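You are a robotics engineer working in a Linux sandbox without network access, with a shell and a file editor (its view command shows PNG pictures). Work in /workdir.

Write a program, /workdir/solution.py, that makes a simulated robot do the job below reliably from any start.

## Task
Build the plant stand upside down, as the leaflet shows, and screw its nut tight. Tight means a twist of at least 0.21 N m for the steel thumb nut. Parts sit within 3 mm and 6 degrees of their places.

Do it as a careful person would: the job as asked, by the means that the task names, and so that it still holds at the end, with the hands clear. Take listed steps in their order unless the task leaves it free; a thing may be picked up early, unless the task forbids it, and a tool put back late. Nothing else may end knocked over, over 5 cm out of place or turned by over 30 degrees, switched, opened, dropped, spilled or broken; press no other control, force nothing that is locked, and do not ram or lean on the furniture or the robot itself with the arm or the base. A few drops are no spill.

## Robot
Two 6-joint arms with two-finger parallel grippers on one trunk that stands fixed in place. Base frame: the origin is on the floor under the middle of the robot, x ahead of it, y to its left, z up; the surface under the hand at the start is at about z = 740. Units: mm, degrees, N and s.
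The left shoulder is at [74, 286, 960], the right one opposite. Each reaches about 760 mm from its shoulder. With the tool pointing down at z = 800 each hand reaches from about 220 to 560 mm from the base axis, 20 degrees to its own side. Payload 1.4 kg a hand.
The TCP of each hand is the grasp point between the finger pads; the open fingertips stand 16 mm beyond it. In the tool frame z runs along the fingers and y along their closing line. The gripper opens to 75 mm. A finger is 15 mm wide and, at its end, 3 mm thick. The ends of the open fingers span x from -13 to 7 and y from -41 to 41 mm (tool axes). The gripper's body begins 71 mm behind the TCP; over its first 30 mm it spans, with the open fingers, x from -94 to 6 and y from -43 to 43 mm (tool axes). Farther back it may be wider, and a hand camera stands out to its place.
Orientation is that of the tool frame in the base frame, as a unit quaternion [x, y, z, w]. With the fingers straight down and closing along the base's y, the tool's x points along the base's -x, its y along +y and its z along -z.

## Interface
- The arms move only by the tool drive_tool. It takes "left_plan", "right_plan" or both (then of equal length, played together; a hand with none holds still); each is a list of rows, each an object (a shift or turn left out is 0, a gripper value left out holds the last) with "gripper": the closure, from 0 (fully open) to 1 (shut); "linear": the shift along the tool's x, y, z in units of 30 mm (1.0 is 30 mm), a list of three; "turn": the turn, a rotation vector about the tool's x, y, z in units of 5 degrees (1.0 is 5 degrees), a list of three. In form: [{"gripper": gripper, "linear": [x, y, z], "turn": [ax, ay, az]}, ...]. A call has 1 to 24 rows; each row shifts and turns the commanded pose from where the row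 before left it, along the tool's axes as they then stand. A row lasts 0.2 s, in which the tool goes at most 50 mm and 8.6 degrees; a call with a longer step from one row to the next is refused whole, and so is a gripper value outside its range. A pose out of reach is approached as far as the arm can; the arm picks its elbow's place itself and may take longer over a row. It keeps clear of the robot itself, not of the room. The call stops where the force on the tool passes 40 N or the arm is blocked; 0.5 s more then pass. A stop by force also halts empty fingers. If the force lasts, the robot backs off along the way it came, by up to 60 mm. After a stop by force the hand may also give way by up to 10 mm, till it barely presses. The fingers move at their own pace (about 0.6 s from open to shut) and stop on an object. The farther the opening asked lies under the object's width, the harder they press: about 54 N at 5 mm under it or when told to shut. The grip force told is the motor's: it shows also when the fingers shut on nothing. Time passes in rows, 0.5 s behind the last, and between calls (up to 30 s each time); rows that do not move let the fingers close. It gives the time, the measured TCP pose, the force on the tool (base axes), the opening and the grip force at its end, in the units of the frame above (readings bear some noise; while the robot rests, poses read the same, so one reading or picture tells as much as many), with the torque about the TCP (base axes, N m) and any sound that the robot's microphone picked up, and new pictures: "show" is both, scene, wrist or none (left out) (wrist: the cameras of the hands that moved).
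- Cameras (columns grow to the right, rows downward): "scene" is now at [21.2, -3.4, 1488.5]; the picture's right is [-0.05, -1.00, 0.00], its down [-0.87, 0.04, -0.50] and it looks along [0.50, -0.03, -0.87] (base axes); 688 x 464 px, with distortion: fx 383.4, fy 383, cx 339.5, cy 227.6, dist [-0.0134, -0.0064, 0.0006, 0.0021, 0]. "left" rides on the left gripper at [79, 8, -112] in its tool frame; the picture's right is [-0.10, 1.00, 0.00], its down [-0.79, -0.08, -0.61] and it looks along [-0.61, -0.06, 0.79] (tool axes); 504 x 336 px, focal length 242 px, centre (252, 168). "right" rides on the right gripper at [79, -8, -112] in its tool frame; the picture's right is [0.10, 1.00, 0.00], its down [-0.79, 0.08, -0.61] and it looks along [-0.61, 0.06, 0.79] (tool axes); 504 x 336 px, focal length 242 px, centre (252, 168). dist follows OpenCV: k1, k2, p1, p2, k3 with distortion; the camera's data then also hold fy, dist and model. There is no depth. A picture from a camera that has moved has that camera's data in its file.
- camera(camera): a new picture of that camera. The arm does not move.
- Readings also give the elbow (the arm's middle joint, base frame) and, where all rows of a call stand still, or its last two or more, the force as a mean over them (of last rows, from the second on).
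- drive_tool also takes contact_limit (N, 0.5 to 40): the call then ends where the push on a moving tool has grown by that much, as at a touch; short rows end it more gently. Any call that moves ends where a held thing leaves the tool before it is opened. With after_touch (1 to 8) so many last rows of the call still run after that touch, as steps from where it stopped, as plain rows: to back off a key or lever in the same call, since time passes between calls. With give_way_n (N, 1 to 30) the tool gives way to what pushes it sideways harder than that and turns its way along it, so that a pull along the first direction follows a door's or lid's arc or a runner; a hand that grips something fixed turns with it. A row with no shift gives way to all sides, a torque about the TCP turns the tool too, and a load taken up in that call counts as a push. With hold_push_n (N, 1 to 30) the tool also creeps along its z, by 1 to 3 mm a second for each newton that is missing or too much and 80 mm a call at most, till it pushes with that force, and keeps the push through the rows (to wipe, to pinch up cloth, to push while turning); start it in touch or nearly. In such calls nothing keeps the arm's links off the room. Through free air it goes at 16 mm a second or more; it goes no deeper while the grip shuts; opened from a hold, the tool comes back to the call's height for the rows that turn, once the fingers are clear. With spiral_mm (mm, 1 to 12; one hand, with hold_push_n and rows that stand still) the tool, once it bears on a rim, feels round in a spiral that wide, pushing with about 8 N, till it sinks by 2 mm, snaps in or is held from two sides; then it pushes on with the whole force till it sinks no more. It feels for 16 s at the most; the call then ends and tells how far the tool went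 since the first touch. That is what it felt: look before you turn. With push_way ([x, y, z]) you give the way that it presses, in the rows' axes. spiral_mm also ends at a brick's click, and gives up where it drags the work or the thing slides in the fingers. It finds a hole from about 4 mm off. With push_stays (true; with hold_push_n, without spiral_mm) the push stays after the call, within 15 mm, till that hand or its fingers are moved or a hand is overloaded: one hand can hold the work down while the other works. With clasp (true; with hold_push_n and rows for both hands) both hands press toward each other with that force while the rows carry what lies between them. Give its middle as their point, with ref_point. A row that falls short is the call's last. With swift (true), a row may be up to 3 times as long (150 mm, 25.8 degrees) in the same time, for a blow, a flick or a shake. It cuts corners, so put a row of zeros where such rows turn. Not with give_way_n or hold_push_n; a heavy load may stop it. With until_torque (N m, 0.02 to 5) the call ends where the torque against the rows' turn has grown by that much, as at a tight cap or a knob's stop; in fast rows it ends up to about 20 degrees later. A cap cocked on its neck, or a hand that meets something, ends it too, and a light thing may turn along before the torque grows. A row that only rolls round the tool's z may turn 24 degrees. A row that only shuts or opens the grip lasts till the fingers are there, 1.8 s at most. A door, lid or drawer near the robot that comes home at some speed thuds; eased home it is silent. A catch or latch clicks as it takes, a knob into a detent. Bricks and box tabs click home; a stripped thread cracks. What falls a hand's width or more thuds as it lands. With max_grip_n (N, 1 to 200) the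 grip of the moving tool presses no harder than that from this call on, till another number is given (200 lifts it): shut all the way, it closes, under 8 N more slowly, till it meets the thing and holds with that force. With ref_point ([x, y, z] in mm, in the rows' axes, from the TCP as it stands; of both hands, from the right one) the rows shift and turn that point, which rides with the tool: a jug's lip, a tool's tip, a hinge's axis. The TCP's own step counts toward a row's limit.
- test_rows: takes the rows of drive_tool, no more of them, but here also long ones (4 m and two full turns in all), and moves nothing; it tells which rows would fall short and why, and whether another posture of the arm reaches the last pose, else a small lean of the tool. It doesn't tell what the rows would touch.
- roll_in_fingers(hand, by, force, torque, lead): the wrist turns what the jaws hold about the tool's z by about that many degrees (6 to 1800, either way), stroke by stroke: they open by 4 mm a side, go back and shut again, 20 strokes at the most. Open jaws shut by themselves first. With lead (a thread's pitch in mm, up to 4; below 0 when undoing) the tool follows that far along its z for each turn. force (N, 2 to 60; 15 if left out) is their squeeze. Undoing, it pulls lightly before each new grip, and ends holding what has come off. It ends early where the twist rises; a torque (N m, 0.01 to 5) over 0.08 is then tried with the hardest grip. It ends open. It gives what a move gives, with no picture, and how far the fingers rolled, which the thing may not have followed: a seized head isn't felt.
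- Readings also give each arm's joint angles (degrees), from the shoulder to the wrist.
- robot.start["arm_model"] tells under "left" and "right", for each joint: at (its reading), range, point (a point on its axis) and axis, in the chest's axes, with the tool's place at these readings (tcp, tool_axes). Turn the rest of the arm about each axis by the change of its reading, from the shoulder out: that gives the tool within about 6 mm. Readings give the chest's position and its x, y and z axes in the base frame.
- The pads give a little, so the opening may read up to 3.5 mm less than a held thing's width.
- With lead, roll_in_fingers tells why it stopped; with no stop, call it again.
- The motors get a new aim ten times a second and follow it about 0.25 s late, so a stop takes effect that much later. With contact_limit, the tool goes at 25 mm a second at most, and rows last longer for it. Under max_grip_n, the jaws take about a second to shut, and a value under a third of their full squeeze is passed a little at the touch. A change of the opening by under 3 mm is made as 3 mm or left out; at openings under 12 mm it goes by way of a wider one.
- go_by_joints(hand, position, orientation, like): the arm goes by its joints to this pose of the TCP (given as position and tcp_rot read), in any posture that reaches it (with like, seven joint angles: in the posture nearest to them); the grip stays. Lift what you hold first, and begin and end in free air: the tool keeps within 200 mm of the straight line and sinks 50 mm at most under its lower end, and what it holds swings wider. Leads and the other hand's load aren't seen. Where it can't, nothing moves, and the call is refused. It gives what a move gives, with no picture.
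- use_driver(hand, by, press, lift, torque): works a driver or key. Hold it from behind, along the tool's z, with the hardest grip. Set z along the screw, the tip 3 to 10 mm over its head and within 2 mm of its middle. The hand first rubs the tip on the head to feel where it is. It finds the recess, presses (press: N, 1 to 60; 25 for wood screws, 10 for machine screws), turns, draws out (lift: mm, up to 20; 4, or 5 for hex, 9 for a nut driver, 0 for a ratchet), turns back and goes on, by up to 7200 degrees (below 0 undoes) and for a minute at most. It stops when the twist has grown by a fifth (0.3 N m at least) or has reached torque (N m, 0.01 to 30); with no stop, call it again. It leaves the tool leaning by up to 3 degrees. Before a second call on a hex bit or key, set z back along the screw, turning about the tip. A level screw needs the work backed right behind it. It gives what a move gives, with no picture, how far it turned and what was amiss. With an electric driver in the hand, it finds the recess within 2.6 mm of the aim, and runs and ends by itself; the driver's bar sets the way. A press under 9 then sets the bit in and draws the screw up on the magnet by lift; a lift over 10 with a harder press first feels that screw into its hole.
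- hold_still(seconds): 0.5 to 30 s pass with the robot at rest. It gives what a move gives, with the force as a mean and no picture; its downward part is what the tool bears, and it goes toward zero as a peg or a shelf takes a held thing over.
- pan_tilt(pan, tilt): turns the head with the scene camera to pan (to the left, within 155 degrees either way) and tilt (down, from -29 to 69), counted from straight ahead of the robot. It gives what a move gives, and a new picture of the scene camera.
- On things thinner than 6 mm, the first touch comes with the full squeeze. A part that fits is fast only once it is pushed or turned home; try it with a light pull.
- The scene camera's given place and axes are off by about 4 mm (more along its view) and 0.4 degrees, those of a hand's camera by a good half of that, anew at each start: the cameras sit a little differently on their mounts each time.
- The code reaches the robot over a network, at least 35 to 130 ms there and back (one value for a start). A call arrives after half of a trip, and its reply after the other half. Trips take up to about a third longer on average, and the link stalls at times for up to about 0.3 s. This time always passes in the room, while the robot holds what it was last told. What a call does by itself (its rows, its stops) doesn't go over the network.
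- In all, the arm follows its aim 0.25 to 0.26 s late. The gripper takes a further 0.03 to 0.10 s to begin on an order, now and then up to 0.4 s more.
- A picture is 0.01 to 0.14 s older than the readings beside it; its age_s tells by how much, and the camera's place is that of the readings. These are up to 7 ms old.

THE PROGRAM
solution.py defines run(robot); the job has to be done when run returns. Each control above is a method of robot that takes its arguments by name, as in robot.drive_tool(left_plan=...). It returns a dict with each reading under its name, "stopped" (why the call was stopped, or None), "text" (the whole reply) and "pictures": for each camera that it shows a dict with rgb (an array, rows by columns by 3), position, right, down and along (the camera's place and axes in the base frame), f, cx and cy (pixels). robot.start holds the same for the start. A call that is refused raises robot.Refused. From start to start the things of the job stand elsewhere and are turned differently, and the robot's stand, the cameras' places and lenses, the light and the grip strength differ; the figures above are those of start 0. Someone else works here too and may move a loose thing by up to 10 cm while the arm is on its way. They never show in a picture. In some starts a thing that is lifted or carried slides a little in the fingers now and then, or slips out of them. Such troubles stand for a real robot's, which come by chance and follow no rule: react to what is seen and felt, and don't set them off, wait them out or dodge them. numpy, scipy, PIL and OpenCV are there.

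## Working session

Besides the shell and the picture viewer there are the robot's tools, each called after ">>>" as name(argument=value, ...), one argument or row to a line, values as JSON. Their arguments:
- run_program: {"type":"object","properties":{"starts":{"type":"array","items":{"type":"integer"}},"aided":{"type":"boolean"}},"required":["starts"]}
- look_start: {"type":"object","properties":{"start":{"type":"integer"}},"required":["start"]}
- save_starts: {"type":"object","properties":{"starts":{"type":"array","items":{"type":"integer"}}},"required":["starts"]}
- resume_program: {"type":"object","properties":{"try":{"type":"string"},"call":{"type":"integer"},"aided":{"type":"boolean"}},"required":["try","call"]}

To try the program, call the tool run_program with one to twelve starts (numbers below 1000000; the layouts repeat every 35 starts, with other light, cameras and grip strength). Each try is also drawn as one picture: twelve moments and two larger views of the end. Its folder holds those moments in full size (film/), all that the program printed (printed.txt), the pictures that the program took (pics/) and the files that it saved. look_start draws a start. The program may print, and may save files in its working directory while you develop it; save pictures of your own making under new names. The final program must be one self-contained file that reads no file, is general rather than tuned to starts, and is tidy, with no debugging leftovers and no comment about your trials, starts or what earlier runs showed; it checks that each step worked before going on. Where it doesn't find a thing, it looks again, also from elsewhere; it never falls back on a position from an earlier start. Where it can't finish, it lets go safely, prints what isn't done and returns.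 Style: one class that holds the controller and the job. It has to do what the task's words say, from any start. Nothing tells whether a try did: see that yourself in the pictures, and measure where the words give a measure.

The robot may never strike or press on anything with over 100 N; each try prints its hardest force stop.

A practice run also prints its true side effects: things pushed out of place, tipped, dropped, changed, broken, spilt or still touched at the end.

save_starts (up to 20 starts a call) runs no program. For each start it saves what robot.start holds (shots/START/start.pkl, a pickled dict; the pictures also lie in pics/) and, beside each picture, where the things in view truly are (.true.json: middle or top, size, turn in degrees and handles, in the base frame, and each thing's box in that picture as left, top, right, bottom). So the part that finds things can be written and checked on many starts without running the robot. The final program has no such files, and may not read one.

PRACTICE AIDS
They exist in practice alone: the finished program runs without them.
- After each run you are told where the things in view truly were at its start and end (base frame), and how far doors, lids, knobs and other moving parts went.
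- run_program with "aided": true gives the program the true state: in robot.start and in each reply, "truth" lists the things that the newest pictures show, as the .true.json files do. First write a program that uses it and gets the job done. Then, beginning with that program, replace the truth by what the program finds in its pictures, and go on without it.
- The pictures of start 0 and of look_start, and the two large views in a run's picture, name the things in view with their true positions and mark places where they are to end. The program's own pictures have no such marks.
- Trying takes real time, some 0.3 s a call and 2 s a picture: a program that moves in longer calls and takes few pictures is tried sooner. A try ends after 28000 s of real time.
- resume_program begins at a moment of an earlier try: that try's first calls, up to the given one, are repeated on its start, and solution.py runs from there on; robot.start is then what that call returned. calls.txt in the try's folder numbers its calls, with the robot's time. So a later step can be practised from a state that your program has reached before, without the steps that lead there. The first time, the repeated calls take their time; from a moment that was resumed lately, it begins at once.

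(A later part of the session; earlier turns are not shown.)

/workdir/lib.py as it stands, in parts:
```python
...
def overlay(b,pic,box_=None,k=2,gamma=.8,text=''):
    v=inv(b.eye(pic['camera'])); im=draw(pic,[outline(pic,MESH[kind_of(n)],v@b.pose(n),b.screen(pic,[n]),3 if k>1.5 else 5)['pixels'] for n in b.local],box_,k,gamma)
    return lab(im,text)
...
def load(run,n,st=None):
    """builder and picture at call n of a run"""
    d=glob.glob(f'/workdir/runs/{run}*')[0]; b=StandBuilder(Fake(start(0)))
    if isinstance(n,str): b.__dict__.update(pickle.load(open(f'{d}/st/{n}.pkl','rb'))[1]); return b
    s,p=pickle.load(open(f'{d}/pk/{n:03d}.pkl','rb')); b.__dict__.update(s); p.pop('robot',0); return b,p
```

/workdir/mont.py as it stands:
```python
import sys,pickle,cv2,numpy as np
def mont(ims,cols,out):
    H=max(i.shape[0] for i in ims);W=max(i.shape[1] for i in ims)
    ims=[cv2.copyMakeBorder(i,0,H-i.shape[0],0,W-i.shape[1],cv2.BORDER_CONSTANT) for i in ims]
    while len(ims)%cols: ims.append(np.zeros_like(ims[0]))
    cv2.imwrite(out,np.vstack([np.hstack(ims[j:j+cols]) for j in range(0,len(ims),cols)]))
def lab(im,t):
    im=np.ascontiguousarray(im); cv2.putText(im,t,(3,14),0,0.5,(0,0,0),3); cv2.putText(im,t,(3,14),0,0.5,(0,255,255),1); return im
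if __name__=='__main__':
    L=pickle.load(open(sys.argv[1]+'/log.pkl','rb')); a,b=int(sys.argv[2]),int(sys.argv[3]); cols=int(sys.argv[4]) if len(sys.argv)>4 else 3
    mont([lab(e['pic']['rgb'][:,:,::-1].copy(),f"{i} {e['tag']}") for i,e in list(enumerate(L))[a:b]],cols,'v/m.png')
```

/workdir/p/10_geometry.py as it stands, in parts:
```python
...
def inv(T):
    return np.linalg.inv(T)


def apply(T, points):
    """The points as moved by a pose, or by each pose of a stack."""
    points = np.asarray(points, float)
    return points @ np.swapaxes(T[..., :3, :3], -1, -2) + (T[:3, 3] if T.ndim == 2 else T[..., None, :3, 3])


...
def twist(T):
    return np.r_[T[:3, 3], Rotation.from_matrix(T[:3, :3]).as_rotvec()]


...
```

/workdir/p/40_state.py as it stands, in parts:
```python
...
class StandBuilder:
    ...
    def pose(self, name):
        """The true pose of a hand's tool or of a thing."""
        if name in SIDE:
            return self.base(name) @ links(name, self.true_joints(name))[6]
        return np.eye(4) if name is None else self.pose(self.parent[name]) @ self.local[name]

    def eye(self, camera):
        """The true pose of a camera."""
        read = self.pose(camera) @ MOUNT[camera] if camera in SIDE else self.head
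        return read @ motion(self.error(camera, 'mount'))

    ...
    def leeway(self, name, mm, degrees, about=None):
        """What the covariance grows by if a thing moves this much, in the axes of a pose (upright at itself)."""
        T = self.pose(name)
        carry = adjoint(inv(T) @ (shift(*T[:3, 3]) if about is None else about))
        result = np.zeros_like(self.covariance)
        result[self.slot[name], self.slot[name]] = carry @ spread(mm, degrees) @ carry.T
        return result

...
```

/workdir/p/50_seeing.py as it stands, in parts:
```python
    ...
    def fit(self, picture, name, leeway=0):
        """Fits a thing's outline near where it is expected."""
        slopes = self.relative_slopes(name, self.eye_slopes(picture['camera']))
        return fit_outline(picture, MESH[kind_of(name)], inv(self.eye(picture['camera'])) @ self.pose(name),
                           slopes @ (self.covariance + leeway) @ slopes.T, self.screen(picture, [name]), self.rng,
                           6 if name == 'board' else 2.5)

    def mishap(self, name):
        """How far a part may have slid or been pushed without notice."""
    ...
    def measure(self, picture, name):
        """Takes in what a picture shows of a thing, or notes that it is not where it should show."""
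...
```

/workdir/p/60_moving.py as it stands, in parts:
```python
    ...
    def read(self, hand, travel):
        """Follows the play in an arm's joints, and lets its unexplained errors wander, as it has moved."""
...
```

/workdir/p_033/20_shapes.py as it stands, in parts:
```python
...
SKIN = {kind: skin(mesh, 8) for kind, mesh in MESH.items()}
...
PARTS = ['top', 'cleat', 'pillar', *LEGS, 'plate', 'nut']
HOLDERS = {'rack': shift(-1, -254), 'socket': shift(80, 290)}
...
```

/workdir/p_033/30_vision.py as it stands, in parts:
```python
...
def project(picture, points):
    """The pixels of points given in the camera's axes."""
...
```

```bash
cd /workdir; cat p/40_state.py; cat dev.py; cat p/90_run.py; cat ed.py lib.py
```

```text
# ---------------------------------------------------------------- the robot at work

# What the readings may be off by: the joints' errors in degrees, and those of the bases and mounts as twists.
ARM_ERRORS = {
    'offset': np.diag(np.square([1, 1.5, 1.5, 3, 3, 3])),
    'sag': np.diag(np.square([0, 0.3, 0.4, 0.7, 0.7, 0])),
    'play': np.diag(np.square([0.03, 0, 0, 0, 0.05, 0.05])),
    'wander': np.diag(np.square([0.07, 0.05, 0.07, 0.12, 0.12, 0.12])),
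    'drift': np.diag(np.square([0.05, 0.05, 0.08, 0.25, 0.25, 0.3])),
    'base': spread(8, 0.8),
    'mount': spread((1.5, 1.5, 3), 0.25),
}
FADING = {'wander': 40, 'drift': 200}  # the joints' travel, in degrees, over which these errors change
BOARD_HEIGHT = 752.0


class StandBuilder:
    """Knows where the hands and the parts are, moves the arms, and builds the stand."""

    def __init__(self, robot):
        self.robot = robot
        self.reply = robot.start
        self.rng = np.random.default_rng(0)
        priors = {(hand, error): prior for hand in SIDE for error, prior in ARM_ERRORS.items()}
        priors['scene', 'mount'] = spread((3, 3, 6), 0.4)
        priors.update({name: np.zeros((6, 6)) for name in ['board', *HOLDERS, *PARTS]})
        self.slot = {key: slice(6 * i, 6 * i + 6) for i, key in enumerate(priors)}
        self.errors = np.zeros(6 * len(priors))
        self.covariance = np.zeros((len(self.errors), len(self.errors)))
        for key, prior in priors.items():
            self.covariance[self.slot[key], self.slot[key]] = prior
        self.parent, self.local = {}, {}
        self.seen, self.missed = set(), set()
        self.false_leads = []
        self.board_colour = {}
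        self.head = camera_reading(robot.start['pictures']['scene'])
        self.aim = {hand: tool_reading(self.reply, hand) for hand in SIDE}
        self.joints = {hand: joints_for(hand, self.aim[hand]) for hand in SIDE}
        self.wanted = dict(self.joints)
        self.slack = {hand: np.zeros(6) for hand in SIDE}
        self.way = {hand: np.zeros(6) for hand in SIDE}
        self.trim = {hand: np.zeros(6) for hand in SIDE}
        self.closure = {hand: 0.0 for hand in SIDE}
        self.width = {hand: 0.0 for hand in SIDE}
        self.finger_looks = {hand: 0 for hand in SIDE}
        self.failed = {hand: [] for hand in SIDE}
        self.fitted = []
        self.unsettled = {}  # The seats of parts that are on the stand, but not yet seen to be home.

    # ------------------------------------------------------------ where things are

    def error(self, owner, what):
        return self.errors[self.slot[owner, what]]

    def base(self, hand):
        """Carries the arm's frames from where its joints put them to where they truly are."""
        return shoulder(hand) @ motion(self.error(hand, 'base')) @ inv(shoulder(hand))

    def joint_error(self, hand, q):
        steady = sum(self.error(hand, what) for what in ['offset', *FADING])
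        return steady + (JOINT_SAG + self.error(hand, 'sag')) * levers(hand, q)

    def true_joints(self, hand):
        q = self.joints[hand]
        return q + self.joint_error(hand, q) - (JOINT_PLAY + self.error(hand, 'play')) * self.slack[hand]

    def joints_to(self, hand, T):
        """The joint readings at which the tool truly stands at T."""
        q = joints_for(hand, inv(self.base(hand)) @ T)
        return q - self.joint_error(hand, q - self.joint_error(hand, q))

    def pose(self, name):
        """The true pose of a hand's tool or of a thing."""
        if name in SIDE:
            return self.base(name) @ links(name, self.true_joints(name))[6]
        return np.eye(4) if name is None else self.pose(self.parent[name]) @ self.local[name]

    def eye(self, camera):
        """The true pose of a camera."""
        read = self.pose(camera) @ MOUNT[camera] if camera in SIDE else self.head
        return read @ motion(self.error(camera, 'mount'))

    def slopes(self, name):
        """How the filter's unknowns move a hand or a thing, as a twist in base axes."""
        result = np.zeros((6, len(self.errors)))
        if name in SIDE:
            joint = adjoint(self.base(name)) @ screws(name, self.true_joints(name))
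            for what, part in (('offset', joint), ('wander', joint), ('drift', joint), ('play', -joint * self.slack[name]),
                               ('sag', joint * levers(name, self.joints[name])), ('base', adjoint(shoulder(name)))):
                result[:, self.slot[name, what]] = part
        elif name is not None:
            result = self.slopes(self.parent[name])
            result[:, self.slot[name]] += adjoint(self.pose(name))
        return result

    def eye_slopes(self, camera):
        result = self.slopes(camera if camera in SIDE else None)
        result[:, self.slot[camera, 'mount']] += adjoint(self.eye(camera))
        return result

    def relative_slopes(self, name, other_slopes):
        return adjoint(inv(self.pose(name))) @ (self.slopes(name) - other_slopes)

    def fuse(self, slopes, information, vector):
        """Takes in a measurement of the twist slopes @ unknowns."""
        shared = self.covariance @ slopes.T
        gain = shared @ inv(np.eye(6) + information @ slopes @ shared)
        step = gain @ vector
        self.covariance -= gain @ information @ shared.T
        self.covariance = (self.covariance + self.covariance.T) / 2
        for name in self.local:
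            self.local[name] = self.local[name] @ motion(step[self.slot[name]])
            step[self.slot[name]] = 0
        self.errors += step

    def put(self, name, parent, local, covariance):
        """Starts anew with a thing at a pose on its parent. The covariance is along the parent's axes."""
        self.parent[name], self.local[name] = parent, local
        at = self.slot[name]
        self.covariance[at, :] = self.covariance[:, at] = 0
        self.covariance[at, at] = turned(local, covariance)
        self.missed.discard(name)

    def attach(self, name, parent):
        """Lets a thing ride with another parent from where it is now."""
        change = np.eye(len(self.errors))
        change[self.slot[name]] = self.relative_slopes(name, self.slopes(parent))
        self.covariance = change @ self.covariance @ change.T
        self.local[name] = inv(self.pose(parent)) @ self.pose(name)
        self.parent[name] = parent

    def leeway(self, name, mm, degrees, about=None):
        """What the covariance grows by if a thing moves this much, in the axes of a pose (upright at itself)."""
        T = self.pose(name)
        carry = adjoint(inv(T) @ (shift(*T[:3, 3]) if about is None else about))
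        result = np.zeros_like(self.covariance)
        result[self.slot[name], self.slot[name]] = carry @ spread(mm, degrees) @ carry.T
        return result

    def loosen(self, name, mm, degrees, about=None):
        self.covariance += self.leeway(name, mm, degrees, about)

    def constrain(self, name, other, wanted, mm, degrees):
        """Takes in that a thing or a tool stands at a pose on another, within a spread along its own axes."""
        information = inv(spread(mm, degrees))
        miss = twist(inv(self.pose(name)) @ self.pose(other) @ wanted)
        self.fuse(self.relative_slopes(name, self.slopes(other)), information, information @ miss)

    def riders(self, carrier):
        """A hand or a thing, followed by all that rides on it."""
        return [carrier] + [rider for name in self.parent if self.parent[name] == carrier for rider in self.riders(name)]

    def held(self, hand):
        return next((name for name in self.parent if self.parent[name] == hand), None)

    def free_hands(self):
        return [hand for hand in SIDE if not self.held(hand)]

    def opening(self, hand):
        return self.reply[hand + '_finger_gap']

    def solids(self, names):
        return [solid for name in names for solid in moved_solids(self.pose(name), SOLIDS[kind_of(name)])]

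    def whole(self, name):
        """One mesh of a thing and all that rides on it, in its axes."""
        return join(MESH[kind_of(name)], *[placed(self.local[rider], self.whole(rider))
                                           for rider in self.parent if self.parent[rider] == name])

    def arm_solids(self, hand, q=None):
        """An arm with its hand, without the fingers: as it stands, or at other joint readings."""
        true = self.true_joints(hand) if q is None else q + self.joint_error(hand, q)
        frames = self.base(hand) @ np.array(links(hand, true))
        solids = [moved_solids(frames[i], [solid])[0] for i, solid in enumerate(ARM_SOLIDS)]
        return solids + moved_solids(frames[6], [PALM, MOTOR, STALK, lens_solid(hand)])

    def load(self, hand):
        """The weight of what a hand carries, and where its middle is in the tool's axes."""
        names = self.riders(hand)[1:]
        if not names:
            return 0.0, np.zeros(3)
        weights = [WEIGHT[kind_of(name)] for name in names]
        middles = [apply(inv(self.pose(hand)) @ self.pose(name), MIDDLE[kind_of(name)]) for name in names]
        return sum(weights), np.average(middles, 0, weights)


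# ======== development wrapper
import os, pickle, time, traceback, sys
sys.path.insert(0,'/workdir')
np.set_printoptions(precision=1,suppress=True,linewidth=200)
LOG=open('log.txt','w',buffering=1)
class Counted:
    def __init__(s,robot): s.r=robot; s.start=robot.start; s.n=0; s.Refused=robot.Refused; s.clock=0
    def __getattr__(s,k):
        def f(**a):
            s.n+=1; r=getattr(s.r,k)(**a); s.clock=r.get('clock',s.clock)
            t=[l for l in r.get('text','').split('\n') if l and not any(l.startswith(p) for p in('clock','left_','right_','chest','head','right joints','left joints'))]
            if k!='camera' and t and t!=['every row is in reach']: LOG.write(f'   [{s.n}] {k}: {" | ".join(t)[:330]}\n')
            return r
        return f
def tw(T): return twist(T)*[1,1,1,57.3,57.3,57.3]
class Dev(StandBuilder):
    def say(s,*a): LOG.write(f'[{s.robot.n} {s.robot.clock:.0f}s] '+' '.join(str(x) for x in a)+'\n')
    def dump(s): return {k:v for k,v in s.__dict__.items() if k not in('robot','reply')}|{'reply':{k:v for k,v in s.reply.items() if k!='pictures'}}
    def mark(s,tag):
        os.makedirs('st',exist_ok=True); pickle.dump((s.robot.n,s.dump()),open(f'st/{tag}.pkl','wb')); s.say('MARK',tag)
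        if tag==STOP: raise KeyboardInterrupt
    def note(s,camera,picture):
        p=super().note(camera,picture); os.makedirs('pk',exist_ok=True)
        pickle.dump((s.dump(),p),open(f'pk/{s.robot.n:03d}.pkl','wb')); return p
    def fit(s,picture,name,*a):
        f=super().fit(picture,name,*a)
        if f and f['length']>=12: picture.setdefault('notes',[]).append(f"{'WIDE-' if a else ''}{name}:{f['support']:.2f}/{f['length']:.0f}/{f['surprise']:.0f}")
        return f
    def slid(s,p,name,e):
        notes=list(p.get('notes',[])); before=s.local[name]; r=super().slid(p,name,e); p['notes']=notes
        if r: s.say('SLID',name,p['camera'],tw(shift(z=-8)@s.local[name]@inv(before)@shift(z=8)))
        return r
    def shot(s,p,suffix=''):
        v=inv(s.eye(p['camera'])); im=cv2.resize((255*(p['rgb'][:,:,::-1]/255.)**.8).astype(np.uint8),None,fx=2,fy=2,interpolation=cv2.INTER_CUBIC)
        for n in s.local:
            for u,w in outline(p,MESH[kind_of(n)],v@s.pose(n),s.screen(p,[n]),4)['pixels']: cv2.circle(im,(int((u+.5)*32-8),int((w+.5)*32-8)),12,(0,0,255) if n in s.missed else (255,0,255),-1,cv2.LINE_AA,4)
        os.makedirs('ov',exist_ok=True); cv2.imwrite(f'ov/{s.robot.n:03d}.jpg',im,[1,88])
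    def take_in(s,p,leave_out=()):
        super().take_in(p,leave_out); s.shot(p); h=p['camera']
        s.say('look',h,f'doubt {s.doubt(h):.1f}' if h in SIDE else '',' '.join(p.pop('notes',[])),'MISSED '+','.join(s.missed) if s.missed else ''); return p
    def find(s,p,name,*a):
        ok=super().find(p,name,*a); s.shot(p)
        s.say('find',name,ok,*((s.pose(name)[:3,3],f'yaw {heading(s.pose(name)):.0f} tilt {tilt(s.pose(name)):.0f}') if ok else ()),' '.join(p.pop('notes',[]))); return ok
    def travel(s,h,T):
        ok=super().travel(h,T)
        if not ok: s.say('TRAVEL FAILED',h,T[:3,3])
        return ok
    def take(s,name,h,G,w):
        s.say('take',name,h,f'lean {180-tilt(G):.0f}',G[:3,3]); ok=super().take(name,h,G,w); s.say(' took',ok,f'gap {s.opening(h)}',tw(inv(G)@inv(s.local[name])) if ok else ''); return ok
    def move_stand(s,T):
        s.say('move stand',s.pose('top')[:3,3],f"{heading(s.pose('top')):.0f} ->",T[:3,3],f'{heading(T):.0f}'); super().move_stand(T); s.say(' stand at',s.pose('top')[:3,3],f"{heading(s.pose('top')):.0f}")
    def put_down(s,h):
        s.say('put down',s.held(h)); super().put_down(h)
    def locate(s,n):
        ok=super().locate(n); s.say('locate',n,ok); return ok
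    def move_part(s,n,T):
        s.say('move part',n,s.pose(n)[:3,3],'->',T[:3,3],T[:3,2]); super().move_part(n,T)
    def enter(s,name,seat,gate,*a):
        s.trace=(name,seat,gate); ok=super().enter(name,seat,gate,*a); s.say('enter',name,ok); return ok
    def drive(s,h,path,free=True,push=0.,**k):
        s.info=dict(free=free,push=np.ravel(push)[-1],load=s.load(h),trim=s.trim[h].copy()); return super().drive(h,path,free,push,**k)
    def let_go(s,*a): s.trace=None; return super().let_go(*a)
    def send(s,h,steps,**k):
        push=round(float(getattr(s,'info',{}).get('push',0)),1); ok=super().send(h,steps,**k); r=s.reply
        with open('sends.pkl','ab') as f: pickle.dump(dict(n=s.robot.n,hand=h,aim=s.aim[h],ok=ok,k=k,q=s.joints[h],want=s.wanted[h],way=s.way[h],F=r[h+'_ft_force'],M=r[h+'_ft_torque'],held=s.held(h),clock=r['clock'],gap=s.opening(h),info=s.__dict__.pop('info',None)),f)
        if getattr(s,'trace',None) and s.parent[s.trace[0]]==h:
            name,seat,gate=s.trace; at=inv(s.pose(SEATS[kind_of(name)][0])@seat@shift(z=gate))
            s.say('   at',tw(at@s.pose(name)),'want',tw(at@s.goal(h)@s.local[name])[:3],'push',push)
        return ok
def run(robot):
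    if RESUME:
        b=Dev(Counted(type('R',(),{'start':pickle.load(open('/workdir/shots/0/start.pkl','rb')),'Refused':0})()))
        n,d=pickle.load(open(RESUME,'rb')); b.__dict__.update(d); b.robot=Counted(robot); b.robot.n=n; b.trace=None
    else: b=Dev(Counted(robot))
    t=time.time()
    try: MAIN(b)
    except KeyboardInterrupt: pass
    except Exception: LOG.write(traceback.format_exc()); print(traceback.format_exc()[-500:])
    b.say('END',b.fitted); print('fitted',b.fitted,f'real {time.time()-t:.0f}s cpu {time.process_time():.0f}s')
def MAIN(b): b.build()

def run(robot):
    StandBuilder(robot).build()
def sub(f,a,b):
    f='/workdir/p/'+f+'.py' if '.' not in f else f
    s=open(f).read(); assert s.count(a)==1,(f,s.count(a),a); open(f,'w').write(s.replace(a,b))
def cut(f,a,b,new):
    f='/workdir/p/'+f+'.py' if '.' not in f else f
    s=open(f).read(); assert s.count(a)==1,(f,s.count(a),a); i=s.index(a); j=s.index(b,i+1) if b else len(s); open(f,'w').write(s[:i]+new+s[j:])
import os,glob,pickle,sys,time,json
exec(''.join(open(f).read() for f in sorted(glob.glob('/workdir/p/[1-8]*.py'))))
from mont import mont,lab
np.set_printoptions(precision=2,suppress=True,linewidth=170)
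def draw(pic,outs,box_=None,k=2,gamma=.8):
    x0,y0,x1,y1=box_ or (0,0,*pic['rgb'].shape[1::-1])
    im=pic['rgb'][y0:y1,x0:x1,::-1].astype(np.float32)/255
    im=(np.clip(cv2.resize(im,None,fx=k,fy=k,interpolation=cv2.INTER_CUBIC),0,1)**gamma*255).astype(np.uint8).copy()
    for uv in outs:
        for u,v in uv: cv2.circle(im,(int((u-x0+.5)*k*16-8),int((v-y0+.5)*k*16-8)),10 if k<3 else 16,(255,0,255),-1,cv2.LINE_AA,4)
    return im
def start(i): return pickle.load(open(f'/workdir/shots/{i}/start.pkl','rb'))
def overlay(b,pic,box_=None,k=2,gamma=.8,text=''):
    v=inv(b.eye(pic['camera'])); im=draw(pic,[outline(pic,MESH[kind_of(n)],v@b.pose(n),b.screen(pic,[n]),3 if k>1.5 else 5)['pixels'] for n in b.local],box_,k,gamma)
    return lab(im,text)
class Fake:
    def __init__(s,st): s.start=st
def ideal(i):
    """A builder that knows layout i from the truth."""
    from g2 import true_world
    W=true_world(i); b=StandBuilder(Fake(start(i%35))); z=spread(.1,.1); b.covariance*=1e-4
    b.put('board',None,W['board'],z)
    for n,l in HOLDERS.items(): b.put(n,'board',l,z)
    for l in LEGS: b.put(l,'rack',IN_RACK[l],z)
    for n in('top','cleat','pillar','plate','nut'):
        if n not in W: W[n]=W['board']@shift(0,350,0)
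        T=W[n]
        if n=='pillar' and W.get('pillar_tilt',0)>45: T=T@shift(z=63.5)@rz(90)@ry(W['pillar_tilt'])@shift(z=-63.5); T=shift(z=(752 if apply(T,[0,0,63.5])[2]>768 else 740)-apply(T,SKIN[n])[:,2].min())@T
        b.put(n,'board',inv(W['board'])@T,z)
    return b
def describe(b,n,c):
    if c is None: return f'{n}:NONE'
    G=c[2]; return f"{n}:{c[0]:.1f}{c[1][0]},lean{180-tilt(G):.0f}"+(f',x{G[0,3]:.0f}' if n=='cleat' else '')
def load(run,n,st=None):
    """builder and picture at call n of a run"""
    d=glob.glob(f'/workdir/runs/{run}*')[0]; b=StandBuilder(Fake(start(0)))
    if isinstance(n,str): b.__dict__.update(pickle.load(open(f'{d}/st/{n}.pkl','rb'))[1]); return b
    s,p=pickle.load(open(f'{d}/pk/{n:03d}.pkl','rb')); b.__dict__.update(s); p.pop('robot',0); return b,p
```

```bash
cd /workdir; cat p/70_planning.py; cat lg.sh; grep -n -B6 -A8 "SLID" runs/033_start80/log.txt | grep -v "   at " | cut -c1-260 | head -70
```

```text
    # ------------------------------------------------------------ choosing grasps and places

    def strain(self, hand, tools):
        """What it costs to pass through the tool poses along the last axis but two: more near the joints' ends."""
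        q = self.joints_to(hand, tools)
        room, elbow = joint_room(q).min(-1), q[..., 2].min(-1)
        return np.where(room > (1 if self.held(hand) else 3), 2.5 * ramp(room, 16, 3) ** 2 + 2 * ramp(elbow, 75, 30) ** 2, np.inf)

    def cramp(self, hand, tools, opening, solids, with_arm=True):
        """What it costs to have the hand at these poses: more near solids.

        A grasp that is planned has to leave room for the millimetres by which it will be off once it is made.
        """
        points, spare = hand_skin(hand, opening), 0 if self.held(hand) else 2
        tips, rest = points[points[:, 2] > -5], points[points[:, 2] <= -5]
        if distance(apply(tools, tips).reshape(-1, 3), solids, 5).min() < spare - 1.7:
            return np.inf
        if with_arm:
            room = self.clearance(hand, self.joints_to(hand, tools), rest, solids).min()
        else:
            room = distance(apply(tools, rest).reshape(-1, 3), solids, 12).min()
        return 2 * ramp(room, 12, 3) ** 2 if room > spare + 1 else np.inf

    def free_seats(self, name):
        """The poses on its parent that a part may still take."""
        _, seats, _ = SEATS[kind_of(name)]
        taken = [self.local[leg][:3, 3] for leg in LEGS if leg in self.fitted and name in LEGS]
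        return np.array([seat for seat in seats if all(np.linalg.norm(seat[:3, 3] - at) > 15 for at in taken)])

    def ways_in(self, name, seats=None, above=0):
        """For given seats, or else all free ones: poses of a part from over the stand down to a height above that seat."""
        parent, _, depth = SEATS[kind_of(name)]
        lifts = shift(z=np.linspace(depth + 15, above, 4))
        return self.pose(parent) @ lifts @ (self.free_seats(name) if seats is None else seats)[:, None]

    def choose_seat(self, name, seat=None):
        """The seat that a held part can best be led to, and how far over it the hand has to stop.

        None if there is no such seat, or if the part is not held any more.
        """
        hand, seats = self.parent.get(name), self.free_seats(name) if seat is None else seat[None]
        if hand in SIDE and self.holding(hand):
            for above in range(0, LET_GO_BY[kind_of(name)] + 1, 6):
                choice = self.choose(name, self.ways_in(name, seats, above))
                if choice:
                    return seats[choice[4]], above
        return None

    def choose(self, name, ways, limit=np.inf, known=None):
        """The best way to take a part and lead it along one of several ways, each a row of its poses.

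        Gives the cost, hand, grasp, width and number of the way, or None if nothing is cheaper than the limit.
        Calls that differ only by the stand's place may share what is known about cramped grasps.
        """
        kind = kind_of(name)
        riders = self.riders(name)
        stand = [] if kind == 'top' else [other for other in self.riders('top') if other not in riders]
        known = {} if known is None else known
        best = None
        for hand in [self.parent[name]] if self.parent[name] in SIDE else self.free_hands():
            holding = self.held(hand) == name
            grasps, widths, costs = GRASPS[kind]
            if holding:
                grasps, widths, costs = inv(self.local[name])[None], [self.opening(hand)], np.zeros(1)
            at = self.pose(name) @ grasps
            picks = np.stack([backed_off(at, 45), backed_off(at, 20), at, shift(z=50 * (kind != 'top')) @ at], 1)
            if hand not in known:
                known[hand] = (costs if holding else costs + self.strain(hand, picks) + self.mistrust(hand, at),
                               np.full(len(grasps), 0.0 if holding else np.nan), np.full((len(grasps), len(ways)), np.nan))
            costs, at_pick, at_stand = known[hand]
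            usable = np.flatnonzero(costs + np.nan_to_num(at_pick) + np.nan_to_num(at_stand).min(1) < limit)
            tools = ways[None] @ grasps[usable, None, None]
            totals = costs[usable, None] + self.strain(hand, tools)
            around = self.obstacles(hand, riders + stand, False)
            checks = 0
            for i, way in zip(*np.unravel_index(np.argsort(totals, None), totals.shape)):
                cost, grasp, width = totals[i, way], usable[i], widths[usable[i]]
                if cost >= limit or checks > 1200:
                    break
                if at_pick[grasp] == np.inf:
                    continue
                checks += 1
                passed = np.r_[tools[i, way], backed_off(tools[i, way, -1:], 30)]
                if np.isnan(at_stand[grasp, way]):
                    at_stand[grasp, way] = self.cramp(hand, passed, width + 12, self.solids(stand), False)
                if np.isnan(at_pick[grasp]) and cost + at_stand[grasp, way] < limit:
                    beside = around + self.solids(riders[1:] + stand)
                    at_pick[grasp] = self.cramp(hand, picks[grasp, :3], opening_for(kind, width), beside + self.solids([name]))
                    if at_pick[grasp] < np.inf == self.cramp(hand, picks[grasp, 2:3], width, beside, False):
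                        at_pick[grasp] = np.inf
                cost += at_stand[grasp, way] + at_pick[grasp]
                if cost < limit:
                    cost += self.cramp(hand, passed, width + 12, around)
                if cost < limit:
                    limit, best = cost, (cost, hand, grasps[grasp], width, way)
        return best

    def mistrust(self, hand, tools, width=1):
        """What it costs to go near the tool poses at which a hand has failed."""
        result = np.zeros(len(tools))
        for T in self.failed[hand]:
            apart = inv(T) @ tools
            result += 2 * np.exp(-(np.linalg.norm(apart[:, :3, 3], axis=1) / 30 + angle_of(apart) / 20) / width)
        return result

    def spots(self, name, cost):
        """Free places on the board for a part, each with what it costs: the cheapest first, well apart."""
        x, y = grid(np.arange(-130, 131, 10.0), np.arange(-370, 371, 10.0))
        board = self.pose('board')
        places = apply(board, np.c_[x, y, 0 * x])
        radius = np.linalg.norm((SKIN[kind_of(name)] - MIDDLE[kind_of(name)]) * [1, 1, name != 'top'], axis=1).max()
        solids = self.solids(set(self.local) - {'board', *self.riders(name), *self.riders('left'), *self.riders('right')})
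        room = np.min([distance(places + z * UP, solids + TRUNK, 250) for z in (3, 100, 150)], 0) - radius
        inside = np.minimum(160 - np.abs(x), 400 - np.abs(y))
        costs = cost(places) + 1.5 * ramp(room, 60, 10) ** 2 + ramp(inside, 90, 50) ** 2
        chosen = []
        for i in np.argsort(costs):
            if room[i] > 10 and inside[i] >= 50 and all(np.linalg.norm(places[i] - place) > 35 for _, place in chosen):
                chosen.append((costs[i], places[i]))
        return chosen

    def choose_stand_move(self, name, limit):
        """Where to carry the stand so that a part can be fitted at a cost under a limit: that cost and pose, or None."""
        local, now = self.local['top'], self.pose('top')

        def cost(places):
            reach = {hand: np.linalg.norm((places - shoulder(hand)[:3, 3])[:, :2], axis=1) for hand in SIDE}
            return (ramp(reach['right'], 400, 560) * 3) ** 2 / 2 + ramp(reach['left'], 430, 650) * 1.5 + (
                ramp(np.minimum(*reach.values()), 340, 240) * 2 + np.linalg.norm(places - now[:3, 3], axis=1) / 400)

        best, known = None, {}
        stay = (cost(now[None, :3, 3])[0], now[:3, 3])
        for place_cost, place in [stay] + self.spots('top', cost)[:8]:
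            for spin in sorted(np.arange(-165, 181, 15), key=abs):
                extra = 0.5 * place_cost + abs(spin) / 400
                if extra >= limit:
                    break
                target = shift(*(place - now[:3, 3])) @ now @ rz(spin)
                self.local['top'] = inv(self.pose('board')) @ target
                fitting = self.choose(name, self.ways_in(name), limit=limit - extra, known=known)
                self.local['top'] = local
                way = self.stand_way(target) if fitting else None
                if way is not None:
                    carrying = self.choose('top', way[None, ::max(len(way) // 4, 1)], limit=3 * (limit - extra - fitting[0]))
                    if carrying:
                        limit = extra + fitting[0] + carrying[0] / 3
                        best = (limit, target)
        return best

    def stand_way(self, target):
        """Poses of the stand on its way to a target, low over the board. None if something is in the way."""
        now = self.pose('top')
        solids = self.solids(set(self.local) - {'board', *self.riders('top'), *self.riders('left'), *self.riders('right')})
        for lift in (7, 30):
            way = shift(z=lift) @ np.r_[now[None], between(now, target, 20, 6)]
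            room = distance(apply(way, self.carried('top')).reshape(-1, 3), solids + TRUNK, 10).reshape(len(way), -1).min(1)
            if room.min() > min(8, room[0] - 1):
                return way
        return None

    def plan(self, name, limit=12):
        """What it costs to fit a part from where it is, and where the stand goes first (None if it stays)."""
        choice = self.choose(name, self.ways_in(name), limit)
        staying = (choice[0] if choice else np.inf, None)
        if staying[0] <= EASY[kind_of(name)]:
            return staying
        return self.choose_stand_move(name, min(staying[0] - 0.4, limit)) or staying

    def handy_spots(self, name):
        """Free places for a part, the best first: in easy reach, and not far from where it is."""
        def cost(places):
            reach = np.min([np.linalg.norm((places - shoulder(hand)[:3, 3])[:, :2], axis=1) for hand in SIDE], 0)
            return np.abs(reach - 360) / 100 + np.linalg.norm(places - self.pose(name)[:3, 3], axis=1) / 400

        return [place for _, place in self.spots(name, cost)]

    def choose_rest(self, name, limit):
        """Where to set a part down so that it can then be fitted at a cost under a limit. None if nowhere."""
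        kind, parent, local = kind_of(name), self.parent[name], self.local[name]
        best = None
        for place in self.handy_spots(name)[:4]:
            for rest, _ in RESTS[kind]:
                for yaw in range(0, 360, 30):
                    target = shift(*place) @ rz(yaw) @ shift(*-apply(rest, MIDDLE[kind])[:2]) @ rest
                    carrying = self.choose(name, way_down(target), 3 * limit)
                    if carrying:
                        self.parent[name], self.local[name] = 'board', inv(self.pose('board')) @ target
                        total = self.plan(name, limit - carrying[0] / 3)[0] + carrying[0] / 3
                        self.parent[name], self.local[name] = parent, local
                        if total < limit:
                            limit, best = total - 0.2, target
        return best

    def choose_touchdown(self, name):
        """Where a held part can be brought down to the board leaning as it does. None if nowhere."""
        leaning = frame(self.pose(name)[:3, :3])
        points = apply(leaning, SKIN[kind_of(name)])
        resting = shift(*-points.mean(0)[:2], -points[:, 2].min()) @ leaning
        targets = np.array([shift(*place) @ rz(yaw) @ resting for place in self.handy_spots(name)[:8] for yaw in (0, -45, 45)])
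        choice = self.choose(name, np.concatenate([way_down(target) for target in targets])) if len(targets) else None
        return choice and targets[choice[4]]
#!/bin/bash
# lg.sh RUN [pattern]: short log
f=$(ls -d /workdir/runs/$1*|head -1)/log.txt
python3 - "$f" "${2:-}" <<'P'
import sys,re
for l in open(sys.argv[1]):
    l=l.rstrip()
    if ' look ' in l:
        h,_,rest=l.partition(' look '); keep=[w for w in rest.split() if not re.match(r'(board|rack|socket):',w)]
        l=h+' look '+' '.join(keep)
        if sys.argv[2]=='q' and 'MISSED' not in l: continue
    if sys.argv[2]=='q' and '    at ' in l: continue
    print(l[:200])
P
104-[149 225s] enter leg1 True
109-[164 234s] look right doubt 0.5 board:0.91/53/0 socket:0.83/155/0 top:0.75/49/1 pillar:0.83/218/4 leg1:0.78/110/4 plate:0.71/88/0 nut:0.75/32/0 
110:[165 234s] SLID leg1 left [-2.5 -4.5  3.3 -2.8 -0.7  2.9]
111-[165 234s] look left doubt 0.4 board:0.92/40/0 rack:0.72/144/0 socket:0.89/39/0 top:0.91/20/0 pillar:0.76/187/0 leg1:0.71/146/52 leg1:0.83/144/1 leg2:0.66/76/0 leg3:0.74/73/0 leg4:0.82/67/0 plate:0.91/62/0 
112-[165 234s] leg1 seated at [-0.8  5.   1.9] False
113-[165 234s] take leg1 right lean 26 [22.6  0.  29. ]
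114:[170 243s] SLID leg1 right [ 2.6 -4.1  0.1 -0.4  0.6 -4.3]
115-[170 243s] look right doubt 0.5 board:0.88/56/3 socket:0.83/164/1 top:0.70/65/2 pillar:0.85/178/2 leg1:0.14/182/3 leg1:0.81/183/1 plate:0.74/88/0 nut:0.78/32/0 
116-[172 245s] look right doubt 0.4 board:0.87/41/4 socket:0.83/160/1 top:0.63/106/5 pillar:0.83/285/1 leg1:0.89/124/3 plate:0.72/90/0 
117-[174 248s]  took True gap 13.2 [-0.7  0.   0.9  0.   0.  -0. ]
118-[179 252s] look right doubt 0.5 board:0.89/52/4 socket:0.81/154/1 top:0.67/75/2 pillar:0.82/215/4 leg1:0.82/111/7 plate:0.70/87/0 nut:0.82/13/0 
119-[179 252s] leg1 seated at [ 0.1  0.5 -0.2] False
120-[179 252s] MARK leg1_done
121-[179 252s] take leg2 right lean 26 [22.6  0.  29. ]
122-[182 259s] look right doubt 0.3 board:0.81/45/1 rack:0.73/592/4 leg2:0.72/232/2 leg3:0.52/181/4 WIDE-leg3:0.52/181/0 leg4:0.54/210/3 WIDE-leg4:0.55/208/1 
```

```bash
cd /workdir; export OMP_NUM_THREADS=1 OPENBLAS_NUM_THREADS=1
cat > lib33.py <<'E'
exec(open('/workdir/lib.py').read().replace('/workdir/p/','/workdir/p_033/'))
E
cat > u1.py <<'E'
exec(open('lib33.py').read())
def tw(T): return twist(T)*[1,1,1,57.3,57.3,57.3]
for run,calls,name in [('033_start80',(164,165),'leg1'),('033_start85',(206,207),None),('033_start81',(157,158),None),('033_start109',(184,185),None),('033_start92',(297,298),None)]:
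    for n in calls:
        try: b,p=load(run,n)
        except Exception as e: print(run,n,e); continue
        name=list(b.unsettled)[0] if b.unsettled else None
        if not name: print(run,n,'none'); continue
        seat=b.unsettled[name]; cam=p['camera']
        for o in ['board',*HOLDERS,*PARTS]:
            if o==name: break
            if o in b.local: b.measure(p,o)
        f=b.fit(p,name)
        w=b.fit(p,name,b.mishap(name))
        w2=b.fit(p,name,b.leeway(name,(1,1,2),(1,1,3)))
        def rel(f): return tw(inv(b.pose(b.parent[name])@seat)@b.eye(cam)@f['pose'])
        print(run,n,cam,name,'prior',tw(inv(seat)@b.local[name]),'eye',(inv(b.pose(name))@b.eye(cam))[:3,3].round())
        for g in(f,w,w2): print('    ',f"{g['support']:.2f}/{g['length']:.0f}/{g['surprise']:.0f}",rel(g))
E
python u1.py
```

```text
033_start80 164 right leg1 prior [ 0. -0.  0.  0.  0.  0.] eye [-110.   -6.  126.]
     0.78/110/4 [-0.04  0.32 -0.15  1.19 -0.23  1.3 ]
     0.81/104/5 [ 0.28  0.61 -1.42  1.34  1.22  1.14]
     0.81/101/5 [-0.07  0.74 -0.89  1.62  1.65  1.46]
033_start80 165 left leg1 prior [-0.04  0.32 -0.15  1.16 -0.22  1.31] eye [ 69. 266. 119.]
     0.71/146/52 [0.89 0.36 0.1  1.11 1.22 1.5 ]
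     0.81/149/20 [-0.64  4.75  1.68  0.63  2.56  4.15]
     0.83/141/13 [-0.95  2.01  0.9  -0.09  2.62  4.36]
033_start85 206 right leg2 prior [ 0. -0.  0.  0.  0.  0.] eye [-110.   -6.  132.]
     0.85/112/6 [-0.12  0.6   0.38  1.24 -0.51  1.17]
     0.89/154/2 [ 0.79  1.33 -1.96  0.54  0.95 -0.6 ]
     0.89/154/3 [ 0.09  1.26 -1.39  0.52  1.35 -0.58]
033_start85 207 left leg2 prior [-0.1   0.55  0.36  1.18 -0.5   1.14] eye [ 76. 261. 118.]
     0.70/145/98 [0.35 1.01 0.15 0.82 1.16 0.68]
     0.81/144/17 [0.5  4.08 1.58 1.   2.04 3.75]
     0.84/139/9 [-0.25  0.26  0.4  -0.27  2.11  4.11]
033_start81 157 right leg1 prior [ 0. -0.  0.  0.  0.  0.] eye [-101.   -0.  131.]
     0.80/132/2 [-0.13 -0.31  0.2   0.33 -0.54  0.61]
     0.88/114/3 [ 3.75 -0.45 -3.56  0.33  0.57  0.81]
     0.88/116/2 [ 0.6  -0.47 -2.3   0.32  1.16  0.81]
033_start81 158 left leg1 prior [-0.15 -0.26  0.22  0.35 -0.57  0.68] eye [-63. 267. 126.]
     0.55/121/64 [ 0.81  0.71 -0.65  0.32  0.05  0.8 ]
     0.77/114/14 [-0.67 -2.99 -1.94  0.22  1.28  6.09]
     0.76/113/12 [-1.53 -1.29 -1.37  1.14  2.01  5.1 ]
033_start109 184 left leg1 prior [ 0. -0.  0.  0.  0.  0.] eye [-118.    8.  124.]
     0.86/139/1 [ 0.06  0.33 -0.11  0.    0.38 -0.35]
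     0.89/139/2 [ 0.5   0.35 -2.11  0.05  1.08 -0.42]
     0.85/152/0 [-0.16  0.27 -0.1   0.08  0.39 -0.18]
033_start109 185 right leg1 prior [ 0.07  0.34  0.01  0.01  0.36 -0.36] eye [ -78. -262.  124.]
     0.76/136/19 [ 0.67  0.29 -0.01 -0.04  1.42 -0.63]
     0.88/115/8 [ 0.24  4.33 -2.27 -0.53  1.69 -3.78]
     0.87/115/8 [-0.9   1.66 -1.33 -1.32  2.29 -2.93]
033_start92 297 right leg2 prior [ 0. -0.  0.  0.  0.  0.] eye [-109.   -6.  128.]
     0.85/99/1 [ 0.03 -0.39  0.13  0.29  0.07  0.53]
     0.85/109/0 [-0.07 -0.46 -0.11  0.29 -0.22  0.59]
     0.84/100/0 [ 0.12 -0.45  0.2   0.27  0.16  0.57]
033_start92 298 left leg2 prior [ 0.04 -0.34  0.27  0.3   0.05  0.53] eye [-123.  195.  210.]
     0.56/79/8 [ 0.47 -0.06 -0.13  0.98  0.06  1.47]
     0.70/81/2 [-0.52 -0.62 -1.34 -0.52  0.77  0.97]
     0.72/78/3 [-0.07 -0.71 -1.2  -0.24  1.63  0.15]
```

```bash
cd /workdir; export OMP_NUM_THREADS=1 OPENBLAS_NUM_THREADS=1
cat > u2.py <<'E'
exec(open('lib33.py').read())
ims=[]
for run,n in [('033_start80',165),('033_start85',207),('033_start81',158),('033_start109',185)]:
    b,p=load(run,n); name=list(b.unsettled)[0]; cam=p['camera']
    for o in ['board',*HOLDERS,*PARTS]:
        if o==name: break
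        if o in b.local: b.measure(p,o)
    uv=project(p,apply(inv(b.eye(cam))@b.pose(name),SKIN['leg'])); c=((uv.min(0)+uv.max(0))/2).astype(int)
    x0=int(np.clip(c[0]-70,0,504-140)); y0=int(np.clip(c[1]-60,0,336-120))
    ims.append(overlay(b,p,(x0,y0,x0+140,y0+120),5,.8,f'{run} {n}'))
cv2.imwrite('v/m.png',np.vstack([np.hstack(ims[:2]),np.hstack(ims[2:])]))
E
python u2.py; grep -n -i "leg" p/20_shapes.py | head -30
```

```text
109:# Each thing's frame lies in the middle of its underside. A leg's lies at the foot of its dovetail's
110:# neck, with x along the leg. The board's lies on its upper face, with x away from the robot.
115:LEG_LOWER = [(0, 0), (8.8, 1.6), (17.6, 4.0), (27.1, 7.5), (35.4, 14.6), (44.5, 24.4), (53.1, 38.5),
117:LEG_UPPER = [(0, 39.2), (6.0, 39.2), (12.1, 39.2), (18.5, 39.7), (24.9, 42.8), (32.9, 49.4), (39.5, 59.0),
137:def leg_mesh():
138:    body = loft([[(a, -6.8, b), (a, 6.8, b), (c, 6.8, d), (c, -6.8, d)] for (a, b), (c, d) in zip(LEG_LOWER, LEG_UPPER)])
144:def leg_solids():
147:        (x, z), (a, b), angle = cv2.minAreaRect(np.float32(LEG_LOWER[i:i + 3] + LEG_UPPER[i:i + 3]))
166:    'leg': leg_mesh(),
181:    'leg': leg_solids(),
190:WEIGHT = {'top': 2.8, 'cleat': 0.6, 'pillar': 0.8, 'leg': 0.3, 'plate': 0.9, 'nut': 0.85}
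191:LEGS = ['leg1', 'leg2', 'leg3', 'leg4']
192:PARTS = ['top', 'cleat', 'pillar', *LEGS, 'plate', 'nut']
194:IN_RACK = {leg: shift(-14.3, 84 - 56 * i, 9.5) @ ry(0.7) for i, leg in enumerate(LEGS)}
```

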